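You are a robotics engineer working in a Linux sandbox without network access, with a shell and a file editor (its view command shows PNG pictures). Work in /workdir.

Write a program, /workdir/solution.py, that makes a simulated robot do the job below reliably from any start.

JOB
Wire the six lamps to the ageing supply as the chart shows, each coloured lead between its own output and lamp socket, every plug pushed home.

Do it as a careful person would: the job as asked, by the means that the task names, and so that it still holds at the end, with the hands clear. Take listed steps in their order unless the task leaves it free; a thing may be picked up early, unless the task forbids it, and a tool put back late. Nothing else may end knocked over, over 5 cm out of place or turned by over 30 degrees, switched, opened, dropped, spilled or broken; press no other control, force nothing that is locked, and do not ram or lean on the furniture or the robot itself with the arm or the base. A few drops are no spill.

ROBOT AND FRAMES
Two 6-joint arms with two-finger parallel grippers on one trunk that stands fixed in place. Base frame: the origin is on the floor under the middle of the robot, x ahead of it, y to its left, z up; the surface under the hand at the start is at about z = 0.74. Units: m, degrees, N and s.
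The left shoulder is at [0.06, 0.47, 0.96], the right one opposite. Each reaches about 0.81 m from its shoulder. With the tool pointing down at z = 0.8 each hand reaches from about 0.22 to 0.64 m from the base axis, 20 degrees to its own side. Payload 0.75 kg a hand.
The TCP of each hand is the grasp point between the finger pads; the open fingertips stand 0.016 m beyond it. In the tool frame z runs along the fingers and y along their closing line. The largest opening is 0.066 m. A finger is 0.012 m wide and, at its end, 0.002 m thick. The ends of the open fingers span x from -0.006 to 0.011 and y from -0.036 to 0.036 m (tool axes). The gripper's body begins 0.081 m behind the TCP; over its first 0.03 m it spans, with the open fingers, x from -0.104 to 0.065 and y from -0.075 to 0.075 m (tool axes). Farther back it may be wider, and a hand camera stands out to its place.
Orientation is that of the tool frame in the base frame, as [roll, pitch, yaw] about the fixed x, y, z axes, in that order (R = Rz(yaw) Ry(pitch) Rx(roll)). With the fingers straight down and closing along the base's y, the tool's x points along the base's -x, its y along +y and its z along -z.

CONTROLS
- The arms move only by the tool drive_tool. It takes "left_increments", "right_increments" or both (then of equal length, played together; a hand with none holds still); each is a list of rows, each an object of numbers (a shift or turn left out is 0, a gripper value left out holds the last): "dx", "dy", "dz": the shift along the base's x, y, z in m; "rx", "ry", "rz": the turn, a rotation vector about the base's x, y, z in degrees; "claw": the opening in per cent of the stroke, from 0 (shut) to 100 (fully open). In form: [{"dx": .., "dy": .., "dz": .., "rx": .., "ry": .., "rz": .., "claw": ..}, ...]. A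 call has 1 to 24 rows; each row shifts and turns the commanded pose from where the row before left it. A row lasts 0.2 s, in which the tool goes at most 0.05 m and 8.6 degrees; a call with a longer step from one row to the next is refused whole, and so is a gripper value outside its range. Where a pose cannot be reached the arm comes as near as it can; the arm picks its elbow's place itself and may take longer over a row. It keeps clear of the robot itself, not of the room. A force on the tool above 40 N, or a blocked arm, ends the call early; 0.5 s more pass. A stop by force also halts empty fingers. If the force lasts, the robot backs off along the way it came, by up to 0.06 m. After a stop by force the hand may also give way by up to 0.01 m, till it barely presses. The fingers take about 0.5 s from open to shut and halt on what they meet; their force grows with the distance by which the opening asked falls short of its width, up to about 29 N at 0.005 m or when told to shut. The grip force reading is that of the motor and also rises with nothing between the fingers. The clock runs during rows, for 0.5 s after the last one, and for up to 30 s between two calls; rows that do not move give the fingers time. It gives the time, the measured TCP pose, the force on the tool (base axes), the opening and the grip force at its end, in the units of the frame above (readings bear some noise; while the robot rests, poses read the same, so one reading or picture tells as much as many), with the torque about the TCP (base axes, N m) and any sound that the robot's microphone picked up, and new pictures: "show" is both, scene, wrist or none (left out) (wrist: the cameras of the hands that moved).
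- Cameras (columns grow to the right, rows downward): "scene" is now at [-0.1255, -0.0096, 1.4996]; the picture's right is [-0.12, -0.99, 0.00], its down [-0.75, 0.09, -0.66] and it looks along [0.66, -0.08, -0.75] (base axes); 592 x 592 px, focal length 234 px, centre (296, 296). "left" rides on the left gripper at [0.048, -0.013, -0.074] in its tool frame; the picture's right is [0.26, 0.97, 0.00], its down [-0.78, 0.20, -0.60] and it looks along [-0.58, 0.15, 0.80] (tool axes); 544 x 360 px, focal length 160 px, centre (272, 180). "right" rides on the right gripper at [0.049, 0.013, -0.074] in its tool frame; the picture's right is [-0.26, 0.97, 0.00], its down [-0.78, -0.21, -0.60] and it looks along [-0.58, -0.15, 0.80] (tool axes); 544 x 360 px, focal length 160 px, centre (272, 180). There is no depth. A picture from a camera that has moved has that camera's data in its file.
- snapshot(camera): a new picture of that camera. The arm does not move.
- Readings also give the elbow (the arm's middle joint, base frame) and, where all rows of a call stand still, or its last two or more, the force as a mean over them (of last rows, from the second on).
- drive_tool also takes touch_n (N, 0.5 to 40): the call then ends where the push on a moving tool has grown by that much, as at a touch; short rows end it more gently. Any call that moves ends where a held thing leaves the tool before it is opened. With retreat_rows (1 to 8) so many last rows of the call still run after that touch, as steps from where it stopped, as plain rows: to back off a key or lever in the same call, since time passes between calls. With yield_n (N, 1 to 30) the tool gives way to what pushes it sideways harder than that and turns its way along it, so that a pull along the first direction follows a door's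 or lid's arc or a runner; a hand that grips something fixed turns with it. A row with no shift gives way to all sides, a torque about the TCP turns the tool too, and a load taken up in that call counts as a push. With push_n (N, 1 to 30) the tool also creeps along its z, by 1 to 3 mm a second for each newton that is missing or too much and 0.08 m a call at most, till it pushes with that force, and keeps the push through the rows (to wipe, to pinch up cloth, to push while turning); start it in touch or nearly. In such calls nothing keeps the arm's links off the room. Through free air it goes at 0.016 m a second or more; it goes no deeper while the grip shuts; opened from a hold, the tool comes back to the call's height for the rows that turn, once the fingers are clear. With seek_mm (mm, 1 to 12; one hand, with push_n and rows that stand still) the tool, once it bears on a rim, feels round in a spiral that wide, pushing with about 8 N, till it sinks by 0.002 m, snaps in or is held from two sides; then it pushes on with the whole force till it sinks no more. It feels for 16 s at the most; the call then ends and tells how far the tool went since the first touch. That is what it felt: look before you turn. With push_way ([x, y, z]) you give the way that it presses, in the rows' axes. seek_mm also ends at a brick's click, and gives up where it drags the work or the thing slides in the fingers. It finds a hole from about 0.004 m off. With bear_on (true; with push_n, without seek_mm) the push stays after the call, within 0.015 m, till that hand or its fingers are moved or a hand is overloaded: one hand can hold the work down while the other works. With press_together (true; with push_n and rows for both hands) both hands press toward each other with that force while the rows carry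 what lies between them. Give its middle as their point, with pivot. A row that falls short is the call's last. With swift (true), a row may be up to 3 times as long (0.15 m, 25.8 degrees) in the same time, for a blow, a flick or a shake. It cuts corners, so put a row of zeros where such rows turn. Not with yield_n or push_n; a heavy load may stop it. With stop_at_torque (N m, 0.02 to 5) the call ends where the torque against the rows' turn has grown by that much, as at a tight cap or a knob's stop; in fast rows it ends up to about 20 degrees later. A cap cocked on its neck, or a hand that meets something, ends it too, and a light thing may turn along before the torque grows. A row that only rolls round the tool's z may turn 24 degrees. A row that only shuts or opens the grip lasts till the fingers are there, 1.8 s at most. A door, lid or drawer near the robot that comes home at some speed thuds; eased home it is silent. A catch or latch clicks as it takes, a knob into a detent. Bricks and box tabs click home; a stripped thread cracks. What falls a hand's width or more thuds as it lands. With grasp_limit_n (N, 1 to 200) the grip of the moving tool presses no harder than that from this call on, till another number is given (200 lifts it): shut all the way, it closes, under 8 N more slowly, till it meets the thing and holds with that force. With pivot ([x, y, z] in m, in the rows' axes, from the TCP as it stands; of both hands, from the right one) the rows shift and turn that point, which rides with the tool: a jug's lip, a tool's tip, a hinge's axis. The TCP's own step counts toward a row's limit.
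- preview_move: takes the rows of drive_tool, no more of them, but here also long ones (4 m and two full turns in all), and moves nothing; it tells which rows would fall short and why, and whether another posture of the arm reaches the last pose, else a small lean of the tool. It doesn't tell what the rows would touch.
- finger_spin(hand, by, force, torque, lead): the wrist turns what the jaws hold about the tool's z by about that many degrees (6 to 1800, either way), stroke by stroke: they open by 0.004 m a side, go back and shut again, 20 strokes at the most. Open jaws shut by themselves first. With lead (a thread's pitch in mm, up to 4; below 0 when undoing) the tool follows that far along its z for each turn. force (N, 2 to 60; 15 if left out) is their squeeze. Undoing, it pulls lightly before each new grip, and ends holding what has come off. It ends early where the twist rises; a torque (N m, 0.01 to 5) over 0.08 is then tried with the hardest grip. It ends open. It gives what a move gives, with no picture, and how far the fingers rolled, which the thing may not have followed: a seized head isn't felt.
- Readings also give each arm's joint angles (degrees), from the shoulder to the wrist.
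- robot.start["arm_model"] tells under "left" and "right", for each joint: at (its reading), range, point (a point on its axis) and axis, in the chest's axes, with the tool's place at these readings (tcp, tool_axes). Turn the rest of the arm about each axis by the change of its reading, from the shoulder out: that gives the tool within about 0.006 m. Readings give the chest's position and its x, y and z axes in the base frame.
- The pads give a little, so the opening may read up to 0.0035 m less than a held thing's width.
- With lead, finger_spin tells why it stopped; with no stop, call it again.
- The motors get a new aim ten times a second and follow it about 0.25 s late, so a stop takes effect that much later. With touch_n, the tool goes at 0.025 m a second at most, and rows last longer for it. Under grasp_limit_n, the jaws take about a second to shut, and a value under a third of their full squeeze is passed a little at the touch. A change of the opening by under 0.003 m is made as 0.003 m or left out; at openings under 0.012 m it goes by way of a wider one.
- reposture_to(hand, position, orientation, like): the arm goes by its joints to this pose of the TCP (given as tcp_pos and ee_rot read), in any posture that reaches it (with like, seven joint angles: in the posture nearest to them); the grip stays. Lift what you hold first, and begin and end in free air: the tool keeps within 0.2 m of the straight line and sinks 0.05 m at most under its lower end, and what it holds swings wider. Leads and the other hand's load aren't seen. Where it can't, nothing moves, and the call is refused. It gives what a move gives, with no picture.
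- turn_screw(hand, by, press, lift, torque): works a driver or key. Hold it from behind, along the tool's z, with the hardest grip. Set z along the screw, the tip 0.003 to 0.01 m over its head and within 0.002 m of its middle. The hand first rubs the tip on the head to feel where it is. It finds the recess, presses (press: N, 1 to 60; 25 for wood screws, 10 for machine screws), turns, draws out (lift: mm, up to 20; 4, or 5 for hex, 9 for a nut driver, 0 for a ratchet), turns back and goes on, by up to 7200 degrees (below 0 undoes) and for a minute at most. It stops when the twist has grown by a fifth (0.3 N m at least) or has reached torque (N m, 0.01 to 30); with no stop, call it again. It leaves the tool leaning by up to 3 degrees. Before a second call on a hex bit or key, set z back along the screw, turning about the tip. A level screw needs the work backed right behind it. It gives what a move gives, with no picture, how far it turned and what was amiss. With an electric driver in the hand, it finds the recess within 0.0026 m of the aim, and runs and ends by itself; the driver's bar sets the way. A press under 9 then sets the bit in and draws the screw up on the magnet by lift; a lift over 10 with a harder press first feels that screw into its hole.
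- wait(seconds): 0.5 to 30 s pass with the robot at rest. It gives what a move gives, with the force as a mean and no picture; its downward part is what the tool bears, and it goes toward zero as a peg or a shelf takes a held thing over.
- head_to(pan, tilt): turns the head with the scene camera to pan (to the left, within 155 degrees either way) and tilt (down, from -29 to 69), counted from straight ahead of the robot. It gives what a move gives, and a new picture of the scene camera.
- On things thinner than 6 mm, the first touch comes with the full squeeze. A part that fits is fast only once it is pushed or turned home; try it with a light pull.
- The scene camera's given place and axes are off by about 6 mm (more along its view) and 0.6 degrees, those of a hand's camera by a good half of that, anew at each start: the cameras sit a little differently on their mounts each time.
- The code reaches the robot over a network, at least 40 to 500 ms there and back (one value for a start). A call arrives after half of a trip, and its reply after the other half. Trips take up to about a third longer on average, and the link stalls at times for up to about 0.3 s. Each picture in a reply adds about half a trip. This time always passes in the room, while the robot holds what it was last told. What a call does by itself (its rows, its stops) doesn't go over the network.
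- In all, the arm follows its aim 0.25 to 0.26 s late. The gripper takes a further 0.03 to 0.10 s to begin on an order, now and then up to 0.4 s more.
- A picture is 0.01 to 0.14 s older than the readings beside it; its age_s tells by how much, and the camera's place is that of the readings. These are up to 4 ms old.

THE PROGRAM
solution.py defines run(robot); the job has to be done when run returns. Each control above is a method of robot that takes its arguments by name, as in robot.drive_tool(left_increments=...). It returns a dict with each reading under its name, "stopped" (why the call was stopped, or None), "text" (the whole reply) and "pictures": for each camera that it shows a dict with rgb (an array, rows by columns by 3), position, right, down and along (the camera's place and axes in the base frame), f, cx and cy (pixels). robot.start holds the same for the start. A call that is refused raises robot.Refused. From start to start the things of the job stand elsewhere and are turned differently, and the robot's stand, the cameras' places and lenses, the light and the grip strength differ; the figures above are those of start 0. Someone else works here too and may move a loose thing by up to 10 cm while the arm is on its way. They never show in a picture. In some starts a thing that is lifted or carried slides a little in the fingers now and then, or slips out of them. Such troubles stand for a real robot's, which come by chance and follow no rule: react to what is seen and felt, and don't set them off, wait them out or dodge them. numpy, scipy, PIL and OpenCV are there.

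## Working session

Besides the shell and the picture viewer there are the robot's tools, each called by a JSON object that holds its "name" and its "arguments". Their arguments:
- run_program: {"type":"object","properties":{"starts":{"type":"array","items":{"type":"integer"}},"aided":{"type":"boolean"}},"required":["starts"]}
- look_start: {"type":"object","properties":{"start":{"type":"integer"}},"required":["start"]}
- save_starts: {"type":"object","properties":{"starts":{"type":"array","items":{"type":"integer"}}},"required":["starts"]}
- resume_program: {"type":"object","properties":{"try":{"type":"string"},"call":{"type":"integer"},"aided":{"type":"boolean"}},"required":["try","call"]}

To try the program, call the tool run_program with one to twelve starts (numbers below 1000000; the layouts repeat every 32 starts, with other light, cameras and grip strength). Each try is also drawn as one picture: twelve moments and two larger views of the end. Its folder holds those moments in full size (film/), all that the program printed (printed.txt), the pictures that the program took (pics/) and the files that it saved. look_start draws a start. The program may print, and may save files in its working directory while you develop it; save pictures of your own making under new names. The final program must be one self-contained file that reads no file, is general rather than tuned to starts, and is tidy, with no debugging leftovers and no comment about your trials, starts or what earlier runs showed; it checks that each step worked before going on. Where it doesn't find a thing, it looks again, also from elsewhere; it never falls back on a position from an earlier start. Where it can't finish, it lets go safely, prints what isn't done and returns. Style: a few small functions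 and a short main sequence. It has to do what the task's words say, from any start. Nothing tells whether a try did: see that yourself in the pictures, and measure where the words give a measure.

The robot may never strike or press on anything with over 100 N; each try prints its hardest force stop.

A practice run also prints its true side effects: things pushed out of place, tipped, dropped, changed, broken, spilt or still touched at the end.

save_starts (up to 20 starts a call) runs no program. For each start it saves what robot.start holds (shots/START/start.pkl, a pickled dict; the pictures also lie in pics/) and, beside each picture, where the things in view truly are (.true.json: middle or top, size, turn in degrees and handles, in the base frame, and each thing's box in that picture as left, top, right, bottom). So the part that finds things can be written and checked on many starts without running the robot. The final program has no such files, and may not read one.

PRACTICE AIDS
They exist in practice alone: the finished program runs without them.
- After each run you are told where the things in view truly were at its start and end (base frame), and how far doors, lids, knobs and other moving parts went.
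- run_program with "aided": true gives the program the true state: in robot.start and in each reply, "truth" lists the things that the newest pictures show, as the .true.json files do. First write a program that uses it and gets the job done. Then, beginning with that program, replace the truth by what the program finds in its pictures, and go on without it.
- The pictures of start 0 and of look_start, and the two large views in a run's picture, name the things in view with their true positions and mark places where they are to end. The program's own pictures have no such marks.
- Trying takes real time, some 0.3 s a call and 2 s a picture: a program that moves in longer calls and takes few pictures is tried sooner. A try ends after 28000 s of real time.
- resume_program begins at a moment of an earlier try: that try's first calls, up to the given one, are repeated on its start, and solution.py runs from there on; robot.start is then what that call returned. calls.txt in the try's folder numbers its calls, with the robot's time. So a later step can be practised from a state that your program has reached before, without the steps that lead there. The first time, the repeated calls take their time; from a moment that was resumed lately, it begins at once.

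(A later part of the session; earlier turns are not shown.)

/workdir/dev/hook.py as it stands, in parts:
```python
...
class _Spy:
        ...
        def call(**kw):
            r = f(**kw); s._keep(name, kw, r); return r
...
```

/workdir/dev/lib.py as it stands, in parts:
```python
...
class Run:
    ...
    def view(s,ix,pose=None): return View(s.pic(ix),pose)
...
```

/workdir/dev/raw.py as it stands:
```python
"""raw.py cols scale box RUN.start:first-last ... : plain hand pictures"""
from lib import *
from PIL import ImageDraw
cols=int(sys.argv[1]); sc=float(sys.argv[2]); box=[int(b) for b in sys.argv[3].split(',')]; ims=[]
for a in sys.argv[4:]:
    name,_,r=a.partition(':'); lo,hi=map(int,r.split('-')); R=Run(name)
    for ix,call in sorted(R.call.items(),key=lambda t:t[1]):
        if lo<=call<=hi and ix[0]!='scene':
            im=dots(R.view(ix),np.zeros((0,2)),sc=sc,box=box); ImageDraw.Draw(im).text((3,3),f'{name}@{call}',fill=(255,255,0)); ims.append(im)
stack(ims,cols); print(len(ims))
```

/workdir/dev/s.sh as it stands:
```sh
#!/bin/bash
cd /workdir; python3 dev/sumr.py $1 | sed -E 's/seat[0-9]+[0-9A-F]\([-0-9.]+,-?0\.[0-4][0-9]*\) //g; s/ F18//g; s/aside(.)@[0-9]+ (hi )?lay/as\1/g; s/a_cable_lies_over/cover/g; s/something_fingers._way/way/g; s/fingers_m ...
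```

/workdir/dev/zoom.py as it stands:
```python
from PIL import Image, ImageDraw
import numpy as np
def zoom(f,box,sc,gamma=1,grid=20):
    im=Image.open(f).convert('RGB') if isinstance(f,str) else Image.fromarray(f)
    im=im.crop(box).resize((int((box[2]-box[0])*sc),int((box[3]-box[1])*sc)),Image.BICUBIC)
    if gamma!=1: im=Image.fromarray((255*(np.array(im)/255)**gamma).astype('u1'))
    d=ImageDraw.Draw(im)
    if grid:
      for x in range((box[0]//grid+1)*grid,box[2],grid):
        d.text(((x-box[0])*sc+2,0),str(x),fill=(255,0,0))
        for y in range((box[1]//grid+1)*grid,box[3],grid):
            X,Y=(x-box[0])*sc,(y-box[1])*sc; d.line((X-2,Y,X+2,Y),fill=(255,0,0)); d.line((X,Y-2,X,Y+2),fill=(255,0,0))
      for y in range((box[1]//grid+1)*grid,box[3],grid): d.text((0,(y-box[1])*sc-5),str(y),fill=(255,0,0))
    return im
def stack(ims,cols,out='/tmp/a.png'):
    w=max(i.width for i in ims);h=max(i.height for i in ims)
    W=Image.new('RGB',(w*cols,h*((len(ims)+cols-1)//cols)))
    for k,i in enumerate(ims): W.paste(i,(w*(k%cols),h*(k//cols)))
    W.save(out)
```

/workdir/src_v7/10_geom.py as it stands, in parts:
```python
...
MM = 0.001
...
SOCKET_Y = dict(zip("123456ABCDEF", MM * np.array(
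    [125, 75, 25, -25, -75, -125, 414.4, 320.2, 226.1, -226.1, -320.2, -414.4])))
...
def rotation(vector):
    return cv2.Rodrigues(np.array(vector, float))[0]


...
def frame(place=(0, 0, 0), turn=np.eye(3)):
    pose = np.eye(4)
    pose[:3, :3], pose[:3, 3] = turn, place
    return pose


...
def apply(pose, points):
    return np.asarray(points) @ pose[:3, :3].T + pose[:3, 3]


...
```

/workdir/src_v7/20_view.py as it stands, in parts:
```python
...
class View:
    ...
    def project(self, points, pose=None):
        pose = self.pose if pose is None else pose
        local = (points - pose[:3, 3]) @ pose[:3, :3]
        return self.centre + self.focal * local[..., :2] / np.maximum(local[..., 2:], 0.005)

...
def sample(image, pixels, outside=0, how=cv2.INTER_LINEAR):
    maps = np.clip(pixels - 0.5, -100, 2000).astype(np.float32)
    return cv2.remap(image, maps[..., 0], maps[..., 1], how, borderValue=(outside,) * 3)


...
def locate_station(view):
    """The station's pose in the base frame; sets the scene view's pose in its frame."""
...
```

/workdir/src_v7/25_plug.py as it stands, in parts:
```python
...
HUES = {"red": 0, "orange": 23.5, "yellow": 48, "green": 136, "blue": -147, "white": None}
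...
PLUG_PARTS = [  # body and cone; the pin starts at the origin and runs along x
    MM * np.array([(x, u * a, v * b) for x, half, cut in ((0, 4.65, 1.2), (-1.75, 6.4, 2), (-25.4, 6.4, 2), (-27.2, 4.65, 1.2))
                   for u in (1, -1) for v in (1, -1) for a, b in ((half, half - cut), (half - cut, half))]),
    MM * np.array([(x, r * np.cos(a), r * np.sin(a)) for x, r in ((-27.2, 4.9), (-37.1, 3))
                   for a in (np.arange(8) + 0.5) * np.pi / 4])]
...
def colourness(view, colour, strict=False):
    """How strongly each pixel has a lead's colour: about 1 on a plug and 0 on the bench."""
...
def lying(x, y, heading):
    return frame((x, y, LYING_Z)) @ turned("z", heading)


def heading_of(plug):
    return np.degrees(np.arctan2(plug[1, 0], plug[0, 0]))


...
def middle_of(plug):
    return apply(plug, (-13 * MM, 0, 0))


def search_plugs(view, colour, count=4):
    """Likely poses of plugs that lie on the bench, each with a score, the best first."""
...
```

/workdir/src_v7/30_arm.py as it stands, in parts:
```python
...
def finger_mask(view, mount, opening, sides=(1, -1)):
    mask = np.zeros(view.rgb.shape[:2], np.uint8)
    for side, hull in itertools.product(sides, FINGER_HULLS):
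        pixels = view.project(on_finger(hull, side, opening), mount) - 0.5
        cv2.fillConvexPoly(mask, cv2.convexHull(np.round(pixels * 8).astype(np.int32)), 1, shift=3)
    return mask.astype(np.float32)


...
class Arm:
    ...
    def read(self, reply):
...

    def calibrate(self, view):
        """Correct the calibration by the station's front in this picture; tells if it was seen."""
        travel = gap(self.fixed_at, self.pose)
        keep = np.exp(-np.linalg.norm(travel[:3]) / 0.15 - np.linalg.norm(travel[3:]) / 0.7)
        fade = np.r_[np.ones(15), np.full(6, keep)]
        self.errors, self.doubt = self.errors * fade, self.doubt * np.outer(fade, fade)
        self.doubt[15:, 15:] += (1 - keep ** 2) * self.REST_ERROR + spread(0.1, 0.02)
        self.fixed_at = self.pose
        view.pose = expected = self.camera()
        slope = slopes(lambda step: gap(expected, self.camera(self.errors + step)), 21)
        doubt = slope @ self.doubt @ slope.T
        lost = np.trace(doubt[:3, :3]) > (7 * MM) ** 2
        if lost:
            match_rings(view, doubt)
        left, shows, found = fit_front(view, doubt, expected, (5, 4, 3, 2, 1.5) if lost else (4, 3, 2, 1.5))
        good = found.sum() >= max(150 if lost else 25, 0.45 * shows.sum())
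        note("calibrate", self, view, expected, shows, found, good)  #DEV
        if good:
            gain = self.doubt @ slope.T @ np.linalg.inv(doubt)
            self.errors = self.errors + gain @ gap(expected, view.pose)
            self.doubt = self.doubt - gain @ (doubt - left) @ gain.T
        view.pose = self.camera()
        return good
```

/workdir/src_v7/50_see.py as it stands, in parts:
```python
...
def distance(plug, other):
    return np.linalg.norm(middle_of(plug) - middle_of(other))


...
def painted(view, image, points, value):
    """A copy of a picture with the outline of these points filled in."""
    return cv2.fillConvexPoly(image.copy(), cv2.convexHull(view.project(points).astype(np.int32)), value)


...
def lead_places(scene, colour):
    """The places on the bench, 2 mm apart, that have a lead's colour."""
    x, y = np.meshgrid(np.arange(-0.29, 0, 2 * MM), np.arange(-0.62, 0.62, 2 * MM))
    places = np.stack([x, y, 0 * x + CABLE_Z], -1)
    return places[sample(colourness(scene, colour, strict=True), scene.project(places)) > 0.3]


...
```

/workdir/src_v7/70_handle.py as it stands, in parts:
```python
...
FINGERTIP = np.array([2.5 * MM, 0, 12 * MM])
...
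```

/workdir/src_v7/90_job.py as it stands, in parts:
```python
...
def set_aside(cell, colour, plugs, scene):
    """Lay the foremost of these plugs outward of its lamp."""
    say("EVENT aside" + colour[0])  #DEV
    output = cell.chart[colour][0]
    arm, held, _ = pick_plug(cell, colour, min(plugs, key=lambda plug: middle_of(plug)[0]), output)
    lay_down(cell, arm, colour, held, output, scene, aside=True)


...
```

View /tmp/a.png

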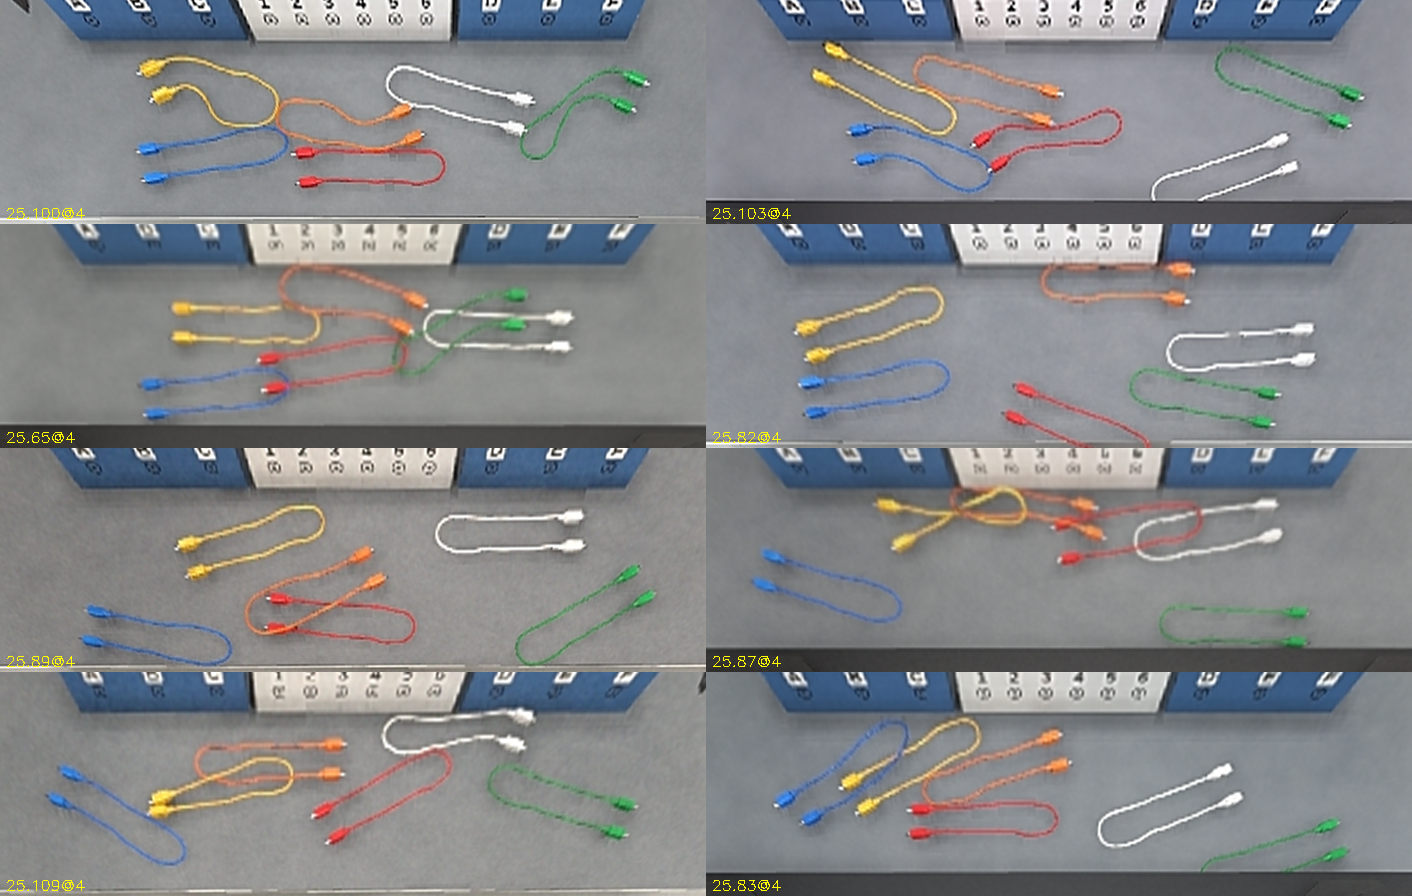

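```bash
cd /workdir && sh dev/s.sh 022 420; sh dev/s.sh 023 420; sed -n '/def order_leads/,/def overhung/p' src_v6/90_job.py; sed -n '1,50p' src_v4/90_job.py
```

```text
start16 836 calls: | bC | b4 | gD | g3 | rB T202:way ; seat244B(-2.0,0.94) | r1 tug251 ; | oE POP325 out3@359 | g3 T374:has_moved ; tug384 ; | o6 tug449 POP462 outE@470 | oE | o6 hi | yA | y2 tug611 ; hi | wF | w5 miss759 lay760 ; w16
start17 761 calls: | rB hi | wF | r1 | w5 | oE | o6 | bC T273:way ; | b4 T327:could_not_be_approache ; tug337 T358:missed ; lay380 ; tug394 ; | gD | g3 | yA | y2 tug581 POP603 seat6165(-2.0,0.94) outA@633 | yA | y2 re5(-2.0)@722
start20 551 calls: | rB | r1 | oE | o6 | gD | g3 | bC | b4 | yA hi lay356 ; | y2 | wF | w5 w16
start22 719 calls: | gD | g3 | oE hi lay125 | rB hi | r1 | oE | o6 T254:cover ; tug263 ; | bC | b4 | yA T404:has_moved ; hi | y2 miss483 STOP483 STOP507 re2(-4.0)@510 re2(-3.7)@530 seat5492(-4.1,0.82) | wF | w5 reD(-2.5)@637 re2(-4.0)@669 re2(-3.7)@689 seat7082(-4.3,0.88)
start27 822 calls: | bC | b4 T70:cover ; tug79 ; | oE hi | o6 T184:no_lies ; tug193 ; | rB hi T260:way ; hi | r1 hi | gD | g3 | yA | y2 tug476 ; T496:cover ; tug505 T511:cable_not ; T519:cover ; tug528 ; | wF w14 | w5 tug630 POP649 outF@657 | wF T685:has_moved ; | w5 tug740 ;
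start28 774 calls: | rB w14 | r1 | gD | g3 | bC | b4 hi | oE T270:cover ; tug279 T292:stopped_row_10_(right_ STOP292 ; tug301 ; hi | o6 T358:no_lies ; tug367 T381:stopped_row_5_(right_h STOP381 ; hi | wF miss461 | w5 tug494 ; | yA | y2 hi T600:way ; tug609 T612:no_room_to_grip_cable ; tug621 POP634 outA@664 | yA | y2
start29 866 calls: | gD | bC | wF | rB | r1 | g3 tug232 ; miss283 STOP283 | b4 | w5 | oE T402:cover ; POP420 seat445E(-0.9,0.55) reE(-2.1)@449 out3@482 | g3 | o6 T537:no_lies ; tug546 POP559 pop, pop559 outF@567 outE@573 seat5775(-2.0,0.91) | wF T600:way ; tug609 T612:cable_not ; T626:way ; tug635 T638:cable_not ; | oE | o6 | yA | y2 seat8485(-1.6,0.92)
start3 1539 calls: | bC seat61C(-1.8,0.96) | b4 | wF | w5 | oE hi | o6 tug232 ; tug254 T258:no_room_to_grip_cable ; tug266 ; | rB | r1 T365:cover ; tug374 T377:cable_not ; T384:no_lies ; tug393 ; T413:cover ; tug422 ; lay467 | gD | g3 miss549 STOP572 re3(-3.5)@577 STOP592 seat5963(-1.7,0.88) | yA T601:cover ; w14 | y2 T649:cover ; tug658 T679:missed ; T686:cover ; tug695 ; hi POP727 reE(-3.0)@756 re6(-3.5)@781 re4(-2
start31 778 calls: | wF | oE | w5 hi seat1405(-1.6,0.86) | o6 hi | rB | r1 | gD | g3 | bC | b4 | yA | y2 tug469 ; tug491 POP506 re4(-3.7)@519 STOP535 outC@550 reA(-2.7)@554 ; tug582 ; | bC T645:cover ; tug654 T675:missed ; T686:cover ; tug695 ;
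start5 548 calls: | rB | r1 hi | oE w13 | o6 | bC hi | b4 | gD | g3 | wF | w5 tug385 ; | yA | y2
start8 597 calls: | rB lay41 | oE lay62 ; | o6 hi | rB hi | r1 | bC | b4 | gD | g3 STOP385 | wF | w5 | yA | y2 tug514 ; hi seat573E(-1.6,0.96)
start9 1592 calls: | rB | r1 | oE lay116 ; | o6 | bC | b4 | gD | g3 | wF lay383 | yA tug396 ; T419:cover ; tug429 T450:missed ; tug459 POP475 ; T483:cover seat4954(-1.8,0.92) out1@504 | r1 hi | yA tug554 T567:stopped_row_9_(left_ha POP567 STOP567 re4(-3.0)@578 STOP594 re4(-2.2)@598 STOP613 seat6164(-2.4,0.93) out3@623 | g3 hi T641:way ; tug650 ; T678:could_not_be_approache ; tug687 ; miss739 | yA tug774 POP789 re4(-2
start32 566 calls: | rB lay38 ; | r1 | y2 | yA | gD | g3 | oE | o6 tug325 ; | bC | b4 | w5 | wF
start33 807 calls: | b4 | bC | oE | o6 | g3 w13 | gD T229:cover ; tug238 ; | rB hi | r1 | y2 | yA | w5 miss489 | wF T519:cover ; tug528 ; T565:no_spot_for ; tug576 T597:missed ; reE(-3.7)@642 T649:way reE(-5.1)@677 T685:stopped_row_1_(right_h STOP685 POP686 outE@718 | oE
start34 840 calls: | y2 hi | bC | yA | b4 | rB | r1 hi POP240 out4@280 | b4 | oE T343:way POP346 ; lay360 out4@374 | b4 | oE | o6 tug472 ; | gD | g3 | w5 | wF T662:has_slipped_out POP662 pop, thud662 outE@670 ; tug698 ; hi | oE reseat@804
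start36 914 calls: | rB | r1 | oE T123:fingers_hold_0_mm ; lay140 ; hi | o6 | b4 | bC miss305 | gD | g3 lay383 ; hi | wF T436:cover ; T444:cover ; tug454 ; hi T486:way ; | w5 miss589 lay590 ; tug603 ; miss662 lay675 | y2 T686:cover ; tug695 T716:missed ; tug725 ; | yA | w5 T828:cover ; tug836 T839:cable_not ;
start38 677 calls: | rB | r1 | oE | o6 | bC | b4 | gD | g3 miss336 STOP336 miss360 miss382 STOP382 miss406 lay407 ; w17 | y2 | yA lay514 ; | w5 | wF
start39 2306 calls: | w5 miss59 STOP59 | wF | b4 | bC hi | oE T213:cover ; T220:cover ; tug229 POP244 re4(-3.6)@252 STOP268 outC@279 | bC hi | oE T321:cover ; POP336 lay338 out4@355 | b4 tug365 T368:cable_not ; tug377 T380:cable_not ; tug389 T393:no_room_to_grip_cable ; tug401 T405:no_room_to_grip_cable ; tug413 T416:cable_not | rB | r1 T466:cover ; tug475 ; miss532 | oE lay576 T577:stopped_row_19_(right_ POP577 STOP
start42 535 calls: | rB | r1 | bC | b4 | oE | o6 | gD | g3 | w5 | wF | y2 | yA
start43 963 calls: | rB | bC | r1 | b4 | oE lay196 | g3 miss238 | gD | oE | o6 tug354 ; | y2 T416:cover ; lay433 ; | yA | w5 | wF tug567 T581:stopped_row_8_(right_h STOP581 ; tug590 T596:cable_not ; T603:cover ; tug612 ; hi re5(-1.7)@677 outB@714 | rB tug723 T726:cable_not ; tug735 T740:no_room_to_grip_cable ; tug749 T754:no_room_to_grip_cable ; tug763 T768:no_room_to_grip_cable ; tug777 T782:no_room_to_grip_cable ; 
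start44 744 calls: | g3 | gD | oE tug112 T133:missed ; tug142 T163:missed ; tug172 | rB | r1 tug234 ; | oE T298:no_lies ; tug307 T320:stopped_row_1_(left_ha STOP320 ; tug329 ; | o6 T391:cover | b4 hi | bC | w5 | wF | y2 | yA | o6 tug638 ; re3(-4.3)@709 STOP727
start45 1692 calls: | bC | b4 lay80 ; | oE T142:fingers_hold_0_mm ; T156:way ; tug165 | rB lay196 ; | r1 miss279 | oE lay321 ; | o6 tug375 POP389 out1@402 reB(-3.9)@406 | r1 | o6 T473:cover ; tug482 T494:stopped_row_1_(right_h STOP494 | yA lay511 ; | y2 tug563 ; | gD | g3 | w5 T708:cover ; tug717 T738:missed ; tug747 T768:missed ; | wF tug816 T821:cable_not ; tug830 T851:missed ; tug860 T881:missed ; tug890 T895:cabl
start46 677 calls: | rB lay38 ; | r1 tug89 ; | oE lay163 ; | o6 | b4 | bC hi | gD | g3 | w5 miss454 miss477 | wF hi | y2 | yA reB(-1.6)@652
start47 640 calls: | oE | rB | r1 | o6 | g3 | gD | bC | b4 | y2 | yA w13 miss421 | w5 | wF reB(-8.2)@548 reB(-5.8)@568 seat589B(-1.8,0.95) reB(-1.7)@615
def order_leads(cell):
    """Put the chart in working order: first the leads that would get buried under the others' cables."""
    scene = cell.survey()

    def rank(row):
        colour, (_, lamp) = row
        outward = lead_places(scene, colour)[:, 1] * np.sign(SOCKET_Y[lamp])
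        return 2 * min(outward.mean() if len(outward) else 0, 0.2) + abs(SOCKET_Y[lamp])

    cell.chart = dict(sorted(cell.chart.items(), key=rank))
    say("order", list(cell.chart))  #DEV


def next_lead(cell, scene):
    """The next lead in order. One that could be swept off the bench is made fast first; a stubborn one waits."""
    def rank(colour):
        brink = 0 if cell.anchor(colour) else np.sum(lead_places(scene, colour)[:, 0] < -0.26) > 15
        return cell.goes[colour] // 8, not brink

    return min((colour for colour, sockets in cell.chart.items() if set(sockets) - set(cell.plugged)), key=rank)


def overhung(plug, socket):


# ---------------------------------------------------------------- the job

def easiest_first(cell, found, socket):
    """Order loose plugs by how well they can be taken; one by the panel or the bench's edge had best go first."""
    def cost(find):
        score, plug = find
        grip, x = choose_grip(cell, plug, socket), middle_of(plug)[0]
        return (20 if grip is None else grip[0]) + 15 * max(0.95 - score, 0) - 100 * max(abs(x + 0.15), 0.07)

    return [plug for _, plug in sorted(found, key=cost)]


def advance(cell, colour, socket, scene):
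    """One go at getting a plug of this lead into the socket, or at least nearer to that."""
    found = find_plugs(cell, colour, scene)
    say("found", colour, *[f"{s:.2f}{pm(p)[[0, 1, 5]].astype(int)}" for s, p in search_plugs(scene, colour)])  #DEV
    if not cell.anchor(colour) and (not found or cell.failures[colour] % 6 == 5):
        found = sweep(cell, colour)
    plugs = easiest_first(cell, found, socket)
    turn = cell.failures[colour] % (len(plugs) + 1)
    if turn == len(plugs) or choose_grip(cell, plugs[turn], socket) is None:
        tug(cell, colour, plugs[turn % len(plugs)] if plugs else None, socket, scene)
        cell.failures[colour] = 0
        return
    arm, held, direct = pick_plug(cell, colour, plugs[turn], socket)
    if direct:
        held = plug_in(cell, arm, colour, held, socket)
    if socket in cell.plugged:
        cell.failures[colour] = 0
        check_socket(cell, socket)
    else:
        cell.failures[colour] = cell.goes[colour] // 4 % 2
        lay_down(cell, arm, colour, held, socket, scene)


def next_lead(cell, chart, scene):
    """The lead to work on: one that could be swept off the bench's edge, else one that is half plugged,
    else the one most likely to get buried under other cables. A stubborn lead waits its turn."""
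    def rank(colour):
        waits = 30 * (cell.goes[colour] // 8)
        if cell.anchor(colour):
            return waits - 4
        offside = np.mean([abs(plug[1, 3]) for _, plug in find_plugs(cell, colour, scene)] or [1])
        brink = max(-0.25 - outermost(scene, colour), 0)
        return waits + 2 * offside + 3 * abs(SOCKET_Y[chart[colour][0]]) - 400 * brink

    return min((colour for colour in chart if not set(chart[colour]) <= set(cell.plugged)), key=rank)
```

```bash
cd /workdir/dev && cat > t47.py <<'E'
from lib import *
chart=dict(red='1B',yellow='2A',green='3D',blue='4C',white='5F',orange='6E')
def burial(places, sockets):
    low, high = sorted(SOCKET_Y[name] for name in sockets)
    under = np.interp(places[:, 1], (low - 0.04, low - 0.01, high + 0.01, high + 0.04), (0, 1, 1, 0))
    return (under * np.interp(places[:, 0], (-0.27, -0.15), (0.1, 1))).sum() / max(len(places), 1)
for name in sys.argv[1:]:
  for d in sorted(glob.glob(f'/workdir/runs/{int(name):03d}_start*')):
    R=Run(name+'.'+d.split('start')[-1]); sc=sorted((c,ix) for ix,c in R.call.items() if ix[0]=='scene')
    st=[ix for k,ix,_ in R.notes if k=='station']
    v0=R.view(st[-1]); locate_station(v0)
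    ix=[ix for c,ix in sc if c>15][0]; v=R.view(ix,v0.pose)
    P={c:np.reshape([middle_of(p) for s,p in search_plugs(v,c,2) if s>0.6],(-1,3)) for c in chart}; L={c:lead_places(v,c) for c in chart}
    s=''
    for wp,wl in ((1,0),(1,1),(0,1)):
        harm={(a,b):wp*burial(P[b],chart[a])+wl*burial(L[b],chart[a]) for a,b in itertools.permutations(chart,2)}
        f=lambda o:sum(harm[p] for p in itertools.combinations(o,2))
        o=min(itertools.permutations(chart),key=f)
        s+=''.join(c[0] for c in o)+f' {f(o):.2f} ({f("red orange green blue yellow white".split()):.2f})  '
    print(d[-11:],s)
E
python3 t47.py 24 25
```

```text
024_start50 rbyogw 0.11 (0.11)  rogbwy 1.59 (1.60)  obyrgw 1.41 (1.48)  
024_start51 rwogby 0.56 (1.56)  worgby 1.70 (4.14)  worgby 1.14 (2.58)  
024_start53 rogbyw 0.49 (0.49)  orgwby 3.01 (3.15)  wobyrg 2.02 (2.66)  
024_start55 yrogbw 0.17 (1.21)  oyrgwb 2.43 (4.47)  yrwogb 2.07 (3.26)  
024_start56 bryogw 0.50 (0.59)  obrgwy 2.79 (3.05)  obyrgw 2.01 (2.46)  
024_start57 yrogbw 0.75 (1.07)  woyrgb 1.75 (3.93)  woyrgb 0.96 (2.86)  
024_start58 rbyogw 0.00 (0.00)  rogbyw 1.63 (1.63)  rogbyw 1.63 (1.63)  
024_start62 rybwog 1.14 (1.14)  wrogby 3.87 (4.18)  wrogby 2.73 (3.04)  
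024_start68 byrwog 1.80 (2.25)  wobyrg 3.96 (5.79)  wobyrg 2.16 (3.55)  
024_start71 rwogby 0.70 (0.70)  orgwby 2.75 (3.30)  obyrgw 1.91 (2.60)  
024_start75 obyrgw 1.30 (1.85)  yrgwob 3.80 (5.42)  gwoyrb 1.98 (3.58)  
024_start77 woyrgb 0.39 (1.93)  woyrgb 2.22 (5.61)  woyrgb 1.83 (3.68)  
25_start100 byrwog 1.93 (2.15)  wobyrg 4.20 (5.79)  wobyrg 2.28 (3.63)  
25_start103 rwogby 0.66 (0.66)  orgwby 2.73 (3.25)  obyrgw 1.94 (2.58)  
25_start107 obyrgw 1.33 (1.88)  yrgwob 3.74 (5.46)  gwoyrb 2.05 (3.58)  
25_start109 woyrgb 0.36 (1.90)  woyrgb 1.93 (5.26)  woyrgb 1.56 (3.36)  
025_start65 rgbyow 2.55 (2.55)  oyrgwb 6.18 (6.56)  oyrgwb 3.50 (4.01)  
025_start66 rwogby 0.66 (0.66)  worbyg 2.40 (3.17)  woyrgb 1.64 (2.50)  
025_start76 obrygw 1.26 (1.33)  obrgwy 3.35 (3.55)  rgwoby 1.93 (2.22)  
025_start82 rbyogw 0.10 (0.10)  rogwby 2.02 (2.03)  obyrgw 1.59 (1.93)  
025_start83 rwogby 0.62 (1.62)  worgby 1.98 (4.44)  worgby 1.36 (2.82)  
025_start87 yrogbw 0.11 (1.11)  oyrgwb 2.35 (4.37)  yrwogb 1.93 (3.26)  
025_start88 bryogw 0.50 (0.60)  obrgwy 2.75 (3.00)  obyrgw 1.98 (2.41)  
025_start89 yrogbw 0.75 (1.03)  woyrgb 1.78 (3.99)  woyrgb 1.02 (2.95)  
```

```bash
cd /workdir/dev && python3 raw.py 4 1.45 150,60,390,260 25.65:575-578 25.65:591-594 25.65:632-635 25.65:647-650 25.65:697-700 25.65:737-740 25.82:650-653 25.82:664-667 25.89:511-514 25.89:525-528 25.89:741-744 25.100:383-386 24.77:622-625 24.68:386-389; cd ..; grep -h "sunk" runs/025_start{65,82,89,100}/dev.txt | awk '{gsub(/[][]/," "); if ($5<-3||$5>3) print}' | cut -c1-80
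```

```text
28
 583  sunk  -2.1  -0.34 -7.56   -9.9 12.4 25.3 
 599  sunk  -0.54  3.52 -7.29   -3.1  1.8 21.7 
 640  sunk  -2.22  0.25 -7.35   -7.   2.  33.7 
 655  sunk  -0.57  2.95 -7.45   -13.3   4.3  37.6 
 705  sunk   0.68  0.43 -8.03   -10.    8.2  36.2 
 745  sunk  -0.91 -0.66 -7.46   -12.2  11.7  29.5 
 760  sunk  -0.77 -0.78 -7.22   -9.   8.2 23.2 
 658  sunk  -1.45 -2.51 -5.44   2.  3.  5.4 
 672  sunk   1.4  -4.47 -5.34   -10.  -13.6  14.3 
 519  sunk  -0.17  0.57 -6.21   -10.   -3.2  23.4 
 533  sunk  -1.58 -0.63 -6.39   -9.5 -2.8 24.2 
 749  sunk  -1.03 -3.2  -6.25   -6.8 -7.6  9.1 
 391  sunk  -4.39  5.03 -4.43   -6.3 -4.6 15.9 
 838  sunk  -2.24 -0.01 -3.11   1.1 0.9 5.  
 874  sunk  -0.44  1.67 -3.78   -3.6  1.4 12.  
 898  sunk  -4.03 -0.84 -3.7    -3.1 -5.1 11.2 
 994  sunk  -2.05 -2.66 -4.02   1.8 3.  3.3 
```

View /tmp/a.png

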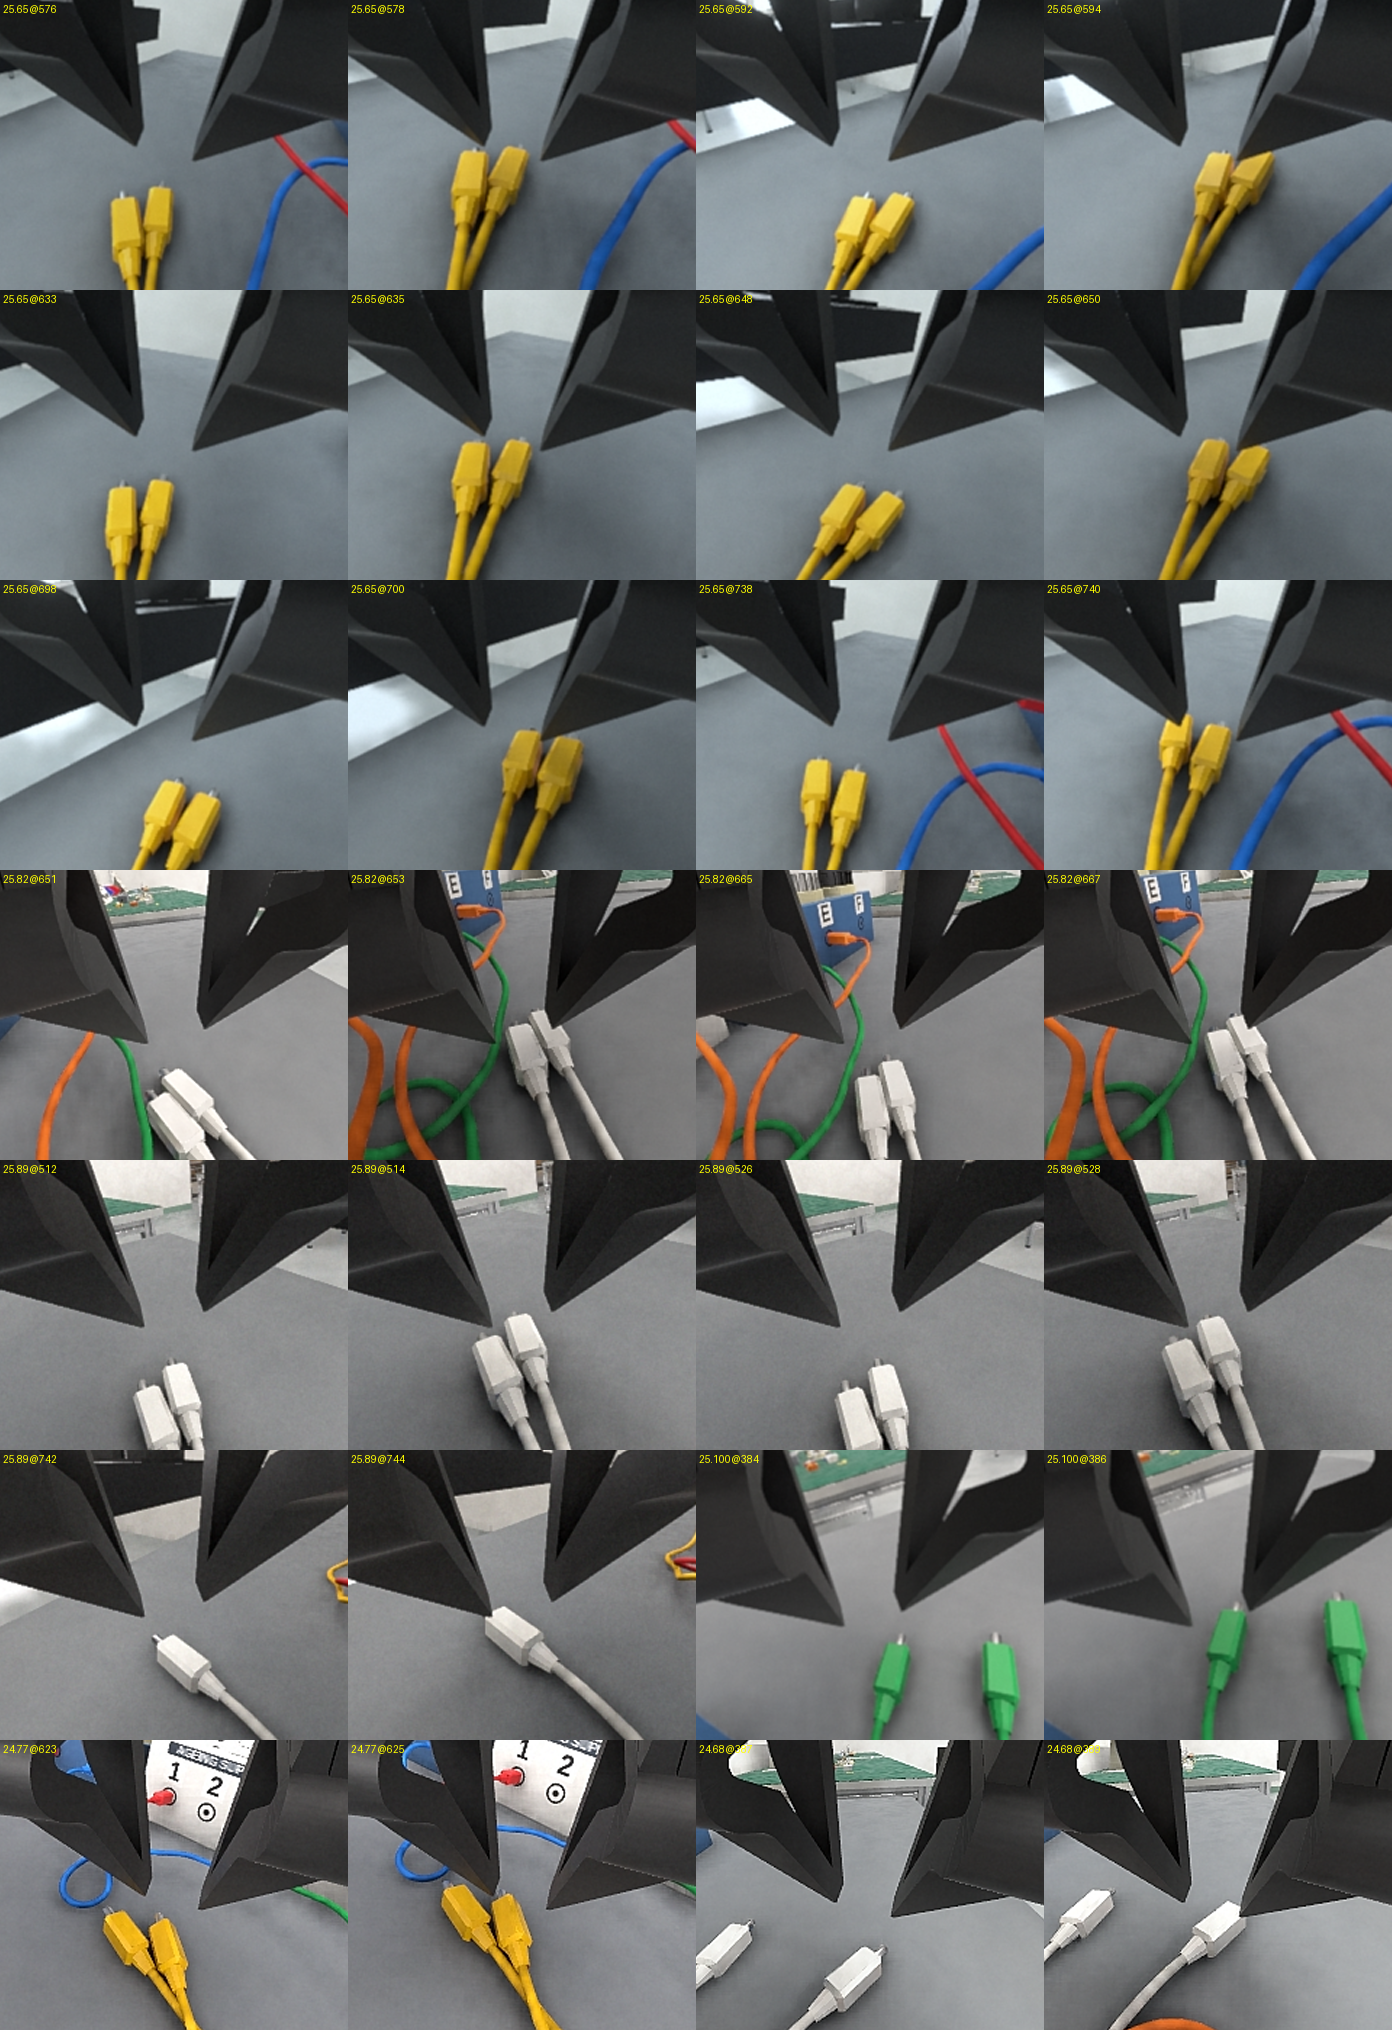

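```bash
cd /workdir/dev && cat > t48.py <<'E'
from lib import *
import re
from multiprocessing import Pool
def job(d):
    name=d.split('/')[-1]; R=Run(name[:3]+'.'+name.split('start')[-1]); out=[]
    cal={ix:n for k,ix,n in R.notes if k=='calibrate'}
    L=open(R.dir+'/dev.txt').read().split('\n')
    pops=[i for i,(_,_,r) in enumerate(R.log) if 'pop' in (r.get('heard') or '')]
    for k,ix,n in R.notes:
        if k=='held':
            c=cal[ix]; v=R.view(ix,c['pose']); side=1 if ix[0]=='left' else -1
            v.hidden=finger_mask(v,np.linalg.inv(c['tool'])@v.pose,c['opening'],(-side,))
            plug=n['plug']; colour=n['colour']
            inside = painted(v, 0 * v.hidden, apply(plug, PLUG_PARTS[0] * [0.65, 0.8, 0.8]), 1)
            inside2 = painted(v, 0 * v.hidden, apply(plug, np.vstack(PLUG_PARTS)*[1,.9,.9]), 1)
            others = np.max([colourness(v, other, strict=True) for other in HUES if other != colour], 0)
            f=[((others > 0.5) * i * (1 - v.hidden)).sum()/max(i.sum(),1) for i in (inside,inside2)]
            call=R.call[ix]; p=[q-call for q in pops if -3<q-call<25]
            out.append((name[1:].replace('_start','.'),call,colour,round(f[0],2),round(f[1],2),round(n['share'],2),p))
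    return out
with Pool(2) as P: res=sum(P.map(job,sorted(glob.glob('/workdir/runs/02[345]_*'))),[])
print(len(res))
for r in res:
    if r[3]>0.03 or r[4]>0.06: print(*r)
E
timeout 570 python3 t48.py
```

```text
1611
23.33 309 red 0.0 0.12 0.64 []
23.34 237 red 0.0 0.1 0.56 [3]
23.34 243 red 0.0 0.11 0.59 []
24.75 397 yellow 0.04 0.06 0.84 []
25.100 902 orange 0.07 0.06 0.71 [3]
25.100 904 orange 0.09 0.07 0.76 [1]
25.100 908 orange 0.08 0.07 0.79 []
25.100 910 orange 0.07 0.06 0.7 []
25.100 914 orange 0.11 0.08 0.68 []
25.65 339 blue 0.05 0.13 0.52 []
25.65 341 blue 0.0 0.17 0.66 []
25.82 457 green 0.0 0.26 0.36 [1]
25.87 581 yellow 0.08 0.16 0.66 [-1, 22]
25.87 585 yellow 0.14 0.15 0.48 [18]
```

```bash
cd /workdir/dev && cat > t49.py <<'E'
from lib import *
import re
from multiprocessing import Pool
def twin(view, colour, plug):
    spots = MM * np.array([[(x, side * y, 4) for x in range(-20, -4, 2) for y in range(12, 17)] for side in (1, -1)])
    return sample(colourness(view, colour, strict=True)*(1-view.hidden), view.project(apply(lying(*plug[:2, 3], heading_of(plug)), spots))).mean(1)
def job(d):
    name=d.split('/')[-1]; R=Run(name[:3]+'.'+name.split('start')[-1]); out=[]
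    cal={R.call[ix]:(ix,n) for k,ix,n in R.notes if k=='calibrate'}
    L=open(R.dir+'/dev.txt').read().split('\n')
    for i,l in enumerate(L):
        if '=====' in l: colour=l.split()[2]
        if 'EVENT aside' in l and len(l.split()[-1])==6: colour={c[0]:c for c in HUES}[l[-1]]
        if '] high' in l:
            s=[x for x in L[max(i-8,0):i] if '] sight' in x][-2:]
            nxt=' '.join(L[i:i+9]); res='WAY' if "fingers' way" in nxt else ''
            o=[]
            for x in s:
                call=int(re.match(r'\[(\d+)',x)[1]); ix,c=cal[call]; v=R.view(ix,c['pose']); v.hidden=finger_mask(v,np.linalg.inv(c['tool'])@v.pose,c['opening'])
                ps=[np.array(m.split(),float) for m in re.findall(r'\d\[(.*?)\]',x)]
                ps=[frame(p[:3]/1000,rotation(np.radians(p[3:]))) for p in ps]
                if not ps: continue
                p=min(ps,key=lambda p:np.linalg.norm(middle_of(p)[:2]-apply(c['tool'],FINGERTIP)[:2]))
                rel=[np.round(apply(np.linalg.inv(p),middle_of(q))[:2]*1000).astype(int).tolist() for q in ps if q is not p and distance(p,q)<0.03]
                o.append((np.round(twin(v,colour,p),2).tolist(),rel))
            out.append((name[1:].replace('_start','.'),call,colour,l.split()[-1],res,o))
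    return out
with Pool(2) as P: res=sum(P.map(job,sorted(glob.glob('/workdir/runs/02[45]_*'))),[])
print(len(res))
for r in res:
    if r[4] or any(max(a)>0.25 or b for a,b in r[5]): print(*r)
E
timeout 570 python3 t49.py
```

```text
446
24.51 220 orange True  [([0.18000000715255737, 0.36000001430511475], []), ([0.27000001072883606, 0.38999998569488525], [])]
24.51 548 blue True WAY [([0.0, 0.0], []), ([0.0, 0.0], [])]
24.55 434 yellow True WAY [([0.009999999776482582, 1.0], [[-9, -16]]), ([0.949999988079071, 0.0], [[-19, 16]])]
24.55 576 yellow True WAY [([0.0, 0.5], [[-21, -19]]), ([0.0, 0.49000000953674316], [[-21, -19]])]
24.68 389 white False WAY [([0.0, 0.0], []), ([0.0, 0.0], [])]
24.77 450 white True  [([0.4699999988079071, 0.9399999976158142], []), ([0.10999999940395355, 0.1899999976158142], [])]
24.77 625 yellow True WAY [([0.800000011920929, 0.0], [[-4, 13]]), ([0.8299999833106995, 0.0], [[-4, 12]])]
24.77 639 yellow True  [([0.0, 0.3400000035762787], [[-29, -16]]), ([0.0, 0.3400000035762787], [[-30, -16]])]
25.100 386 green False WAY [([0.0, 0.0], []), ([0.0, 0.0], [])]
25.109 36 yellow True  [([0.0, 0.49000000953674316], [[-21, -21]]), ([0.0, 0.3700000047683716], [[-21, -22]])]
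25.109 275 red True  [([0.3700000047683716, 0.0], [[-16, 21]]), ([0.28999999165534973, 0.0], [[-17, 21]])]
25.65 578 yellow True WAY [([0.6899999976158142, 0.0], [[-24, 15]]), ([0.7599999904632568, 0.0], [[-21, 15]])]
25.65 594 yellow True WAY [([0.0, 1.0], []), ([0.0, 0.9399999976158142], [])]
25.65 635 yellow True WAY [([0.699999988079071, 0.0], [[-23, 16]]), ([0.6700000166893005, 0.0], [[-22, 16]])]
25.65 650 yellow True WAY [([0.0, 0.9900000095367432], [[-9, -18]]), ([0.0, 0.9399999976158142], [[-7, -17]])]
25.65 700 yellow True WAY [([0.0, 0.949999988079071], [[-17, -18]]), ([0.0, 0.8799999952316284], [])]
25.65 740 yellow True WAY [([0.9200000166893005, 0.0], [[-10, 19]]), ([0.8199999928474426, 0.0], [[-9, 20]])]
25.65 755 yellow True WAY [([0.0, 0.9599999785423279], [[-17, -16]]), ([0.0, 0.8299999833106995], [[-20, -17]])]
25.66 471 white True  [([0.0, 0.6600000262260437], [[-11, -19]]), ([0.0, 0.4000000059604645], [[-11, -19]])]
25.82 653 white True WAY [([0.0, 0.8199999928474426], []), ([0.0, 0.5199999809265137], [])]
25.82 667 white True WAY [([0.0, 0.8799999952316284], []), ([0.0, 0.7099999785423279], [])]
25.83 325 blue True WAY [([0.009999999776482582, 0.0], []), ([0.009999999776482582, 0.0], [])]
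25.83 622 yellow False  [([0.3499999940395355, 0.0], []), ([0.28999999165534973, 0.0], [])]
25.87 164 orange True WAY [([0.0, 0.9800000190734863], [[-19, -16]]), ([0.0, 0.9399999976158142], [[-24, -15]])]
25.87 178 orange False  [([0.47999998927116394, 0.0], [[-7, 21]]), ([0.47999998927116394, 0.0], [[-6, 22]])]
25.87 659 blue True  [([0.009999999776482582, 0.0], []), ([0.009999999776482582, 0.0], [[-16, 1]])]
25.87 727 blue True  [([0.5, 0.019999999552965164], []), ([0.699999988079071, 0.2199999988079071], [])]
25.89 514 white True WAY [([0.6700000166893005, 0.0], [[-24, 14]]), ([0.5699999928474426, 0.0], [])]
25.89 528 white True WAY [([0.6800000071525574, 0.0], [[-23, 15]]), ([0.49000000953674316, 0.0], [])]
25.89 744 white False WAY [([0.019999999552965164, 0.0], []), ([0.019999999552965164, 0.0], [])]
25.89 888 white False  [([0.23999999463558197, 0.27000001072883606], []), ([0.019999999552965164, 0.0], [])]
```

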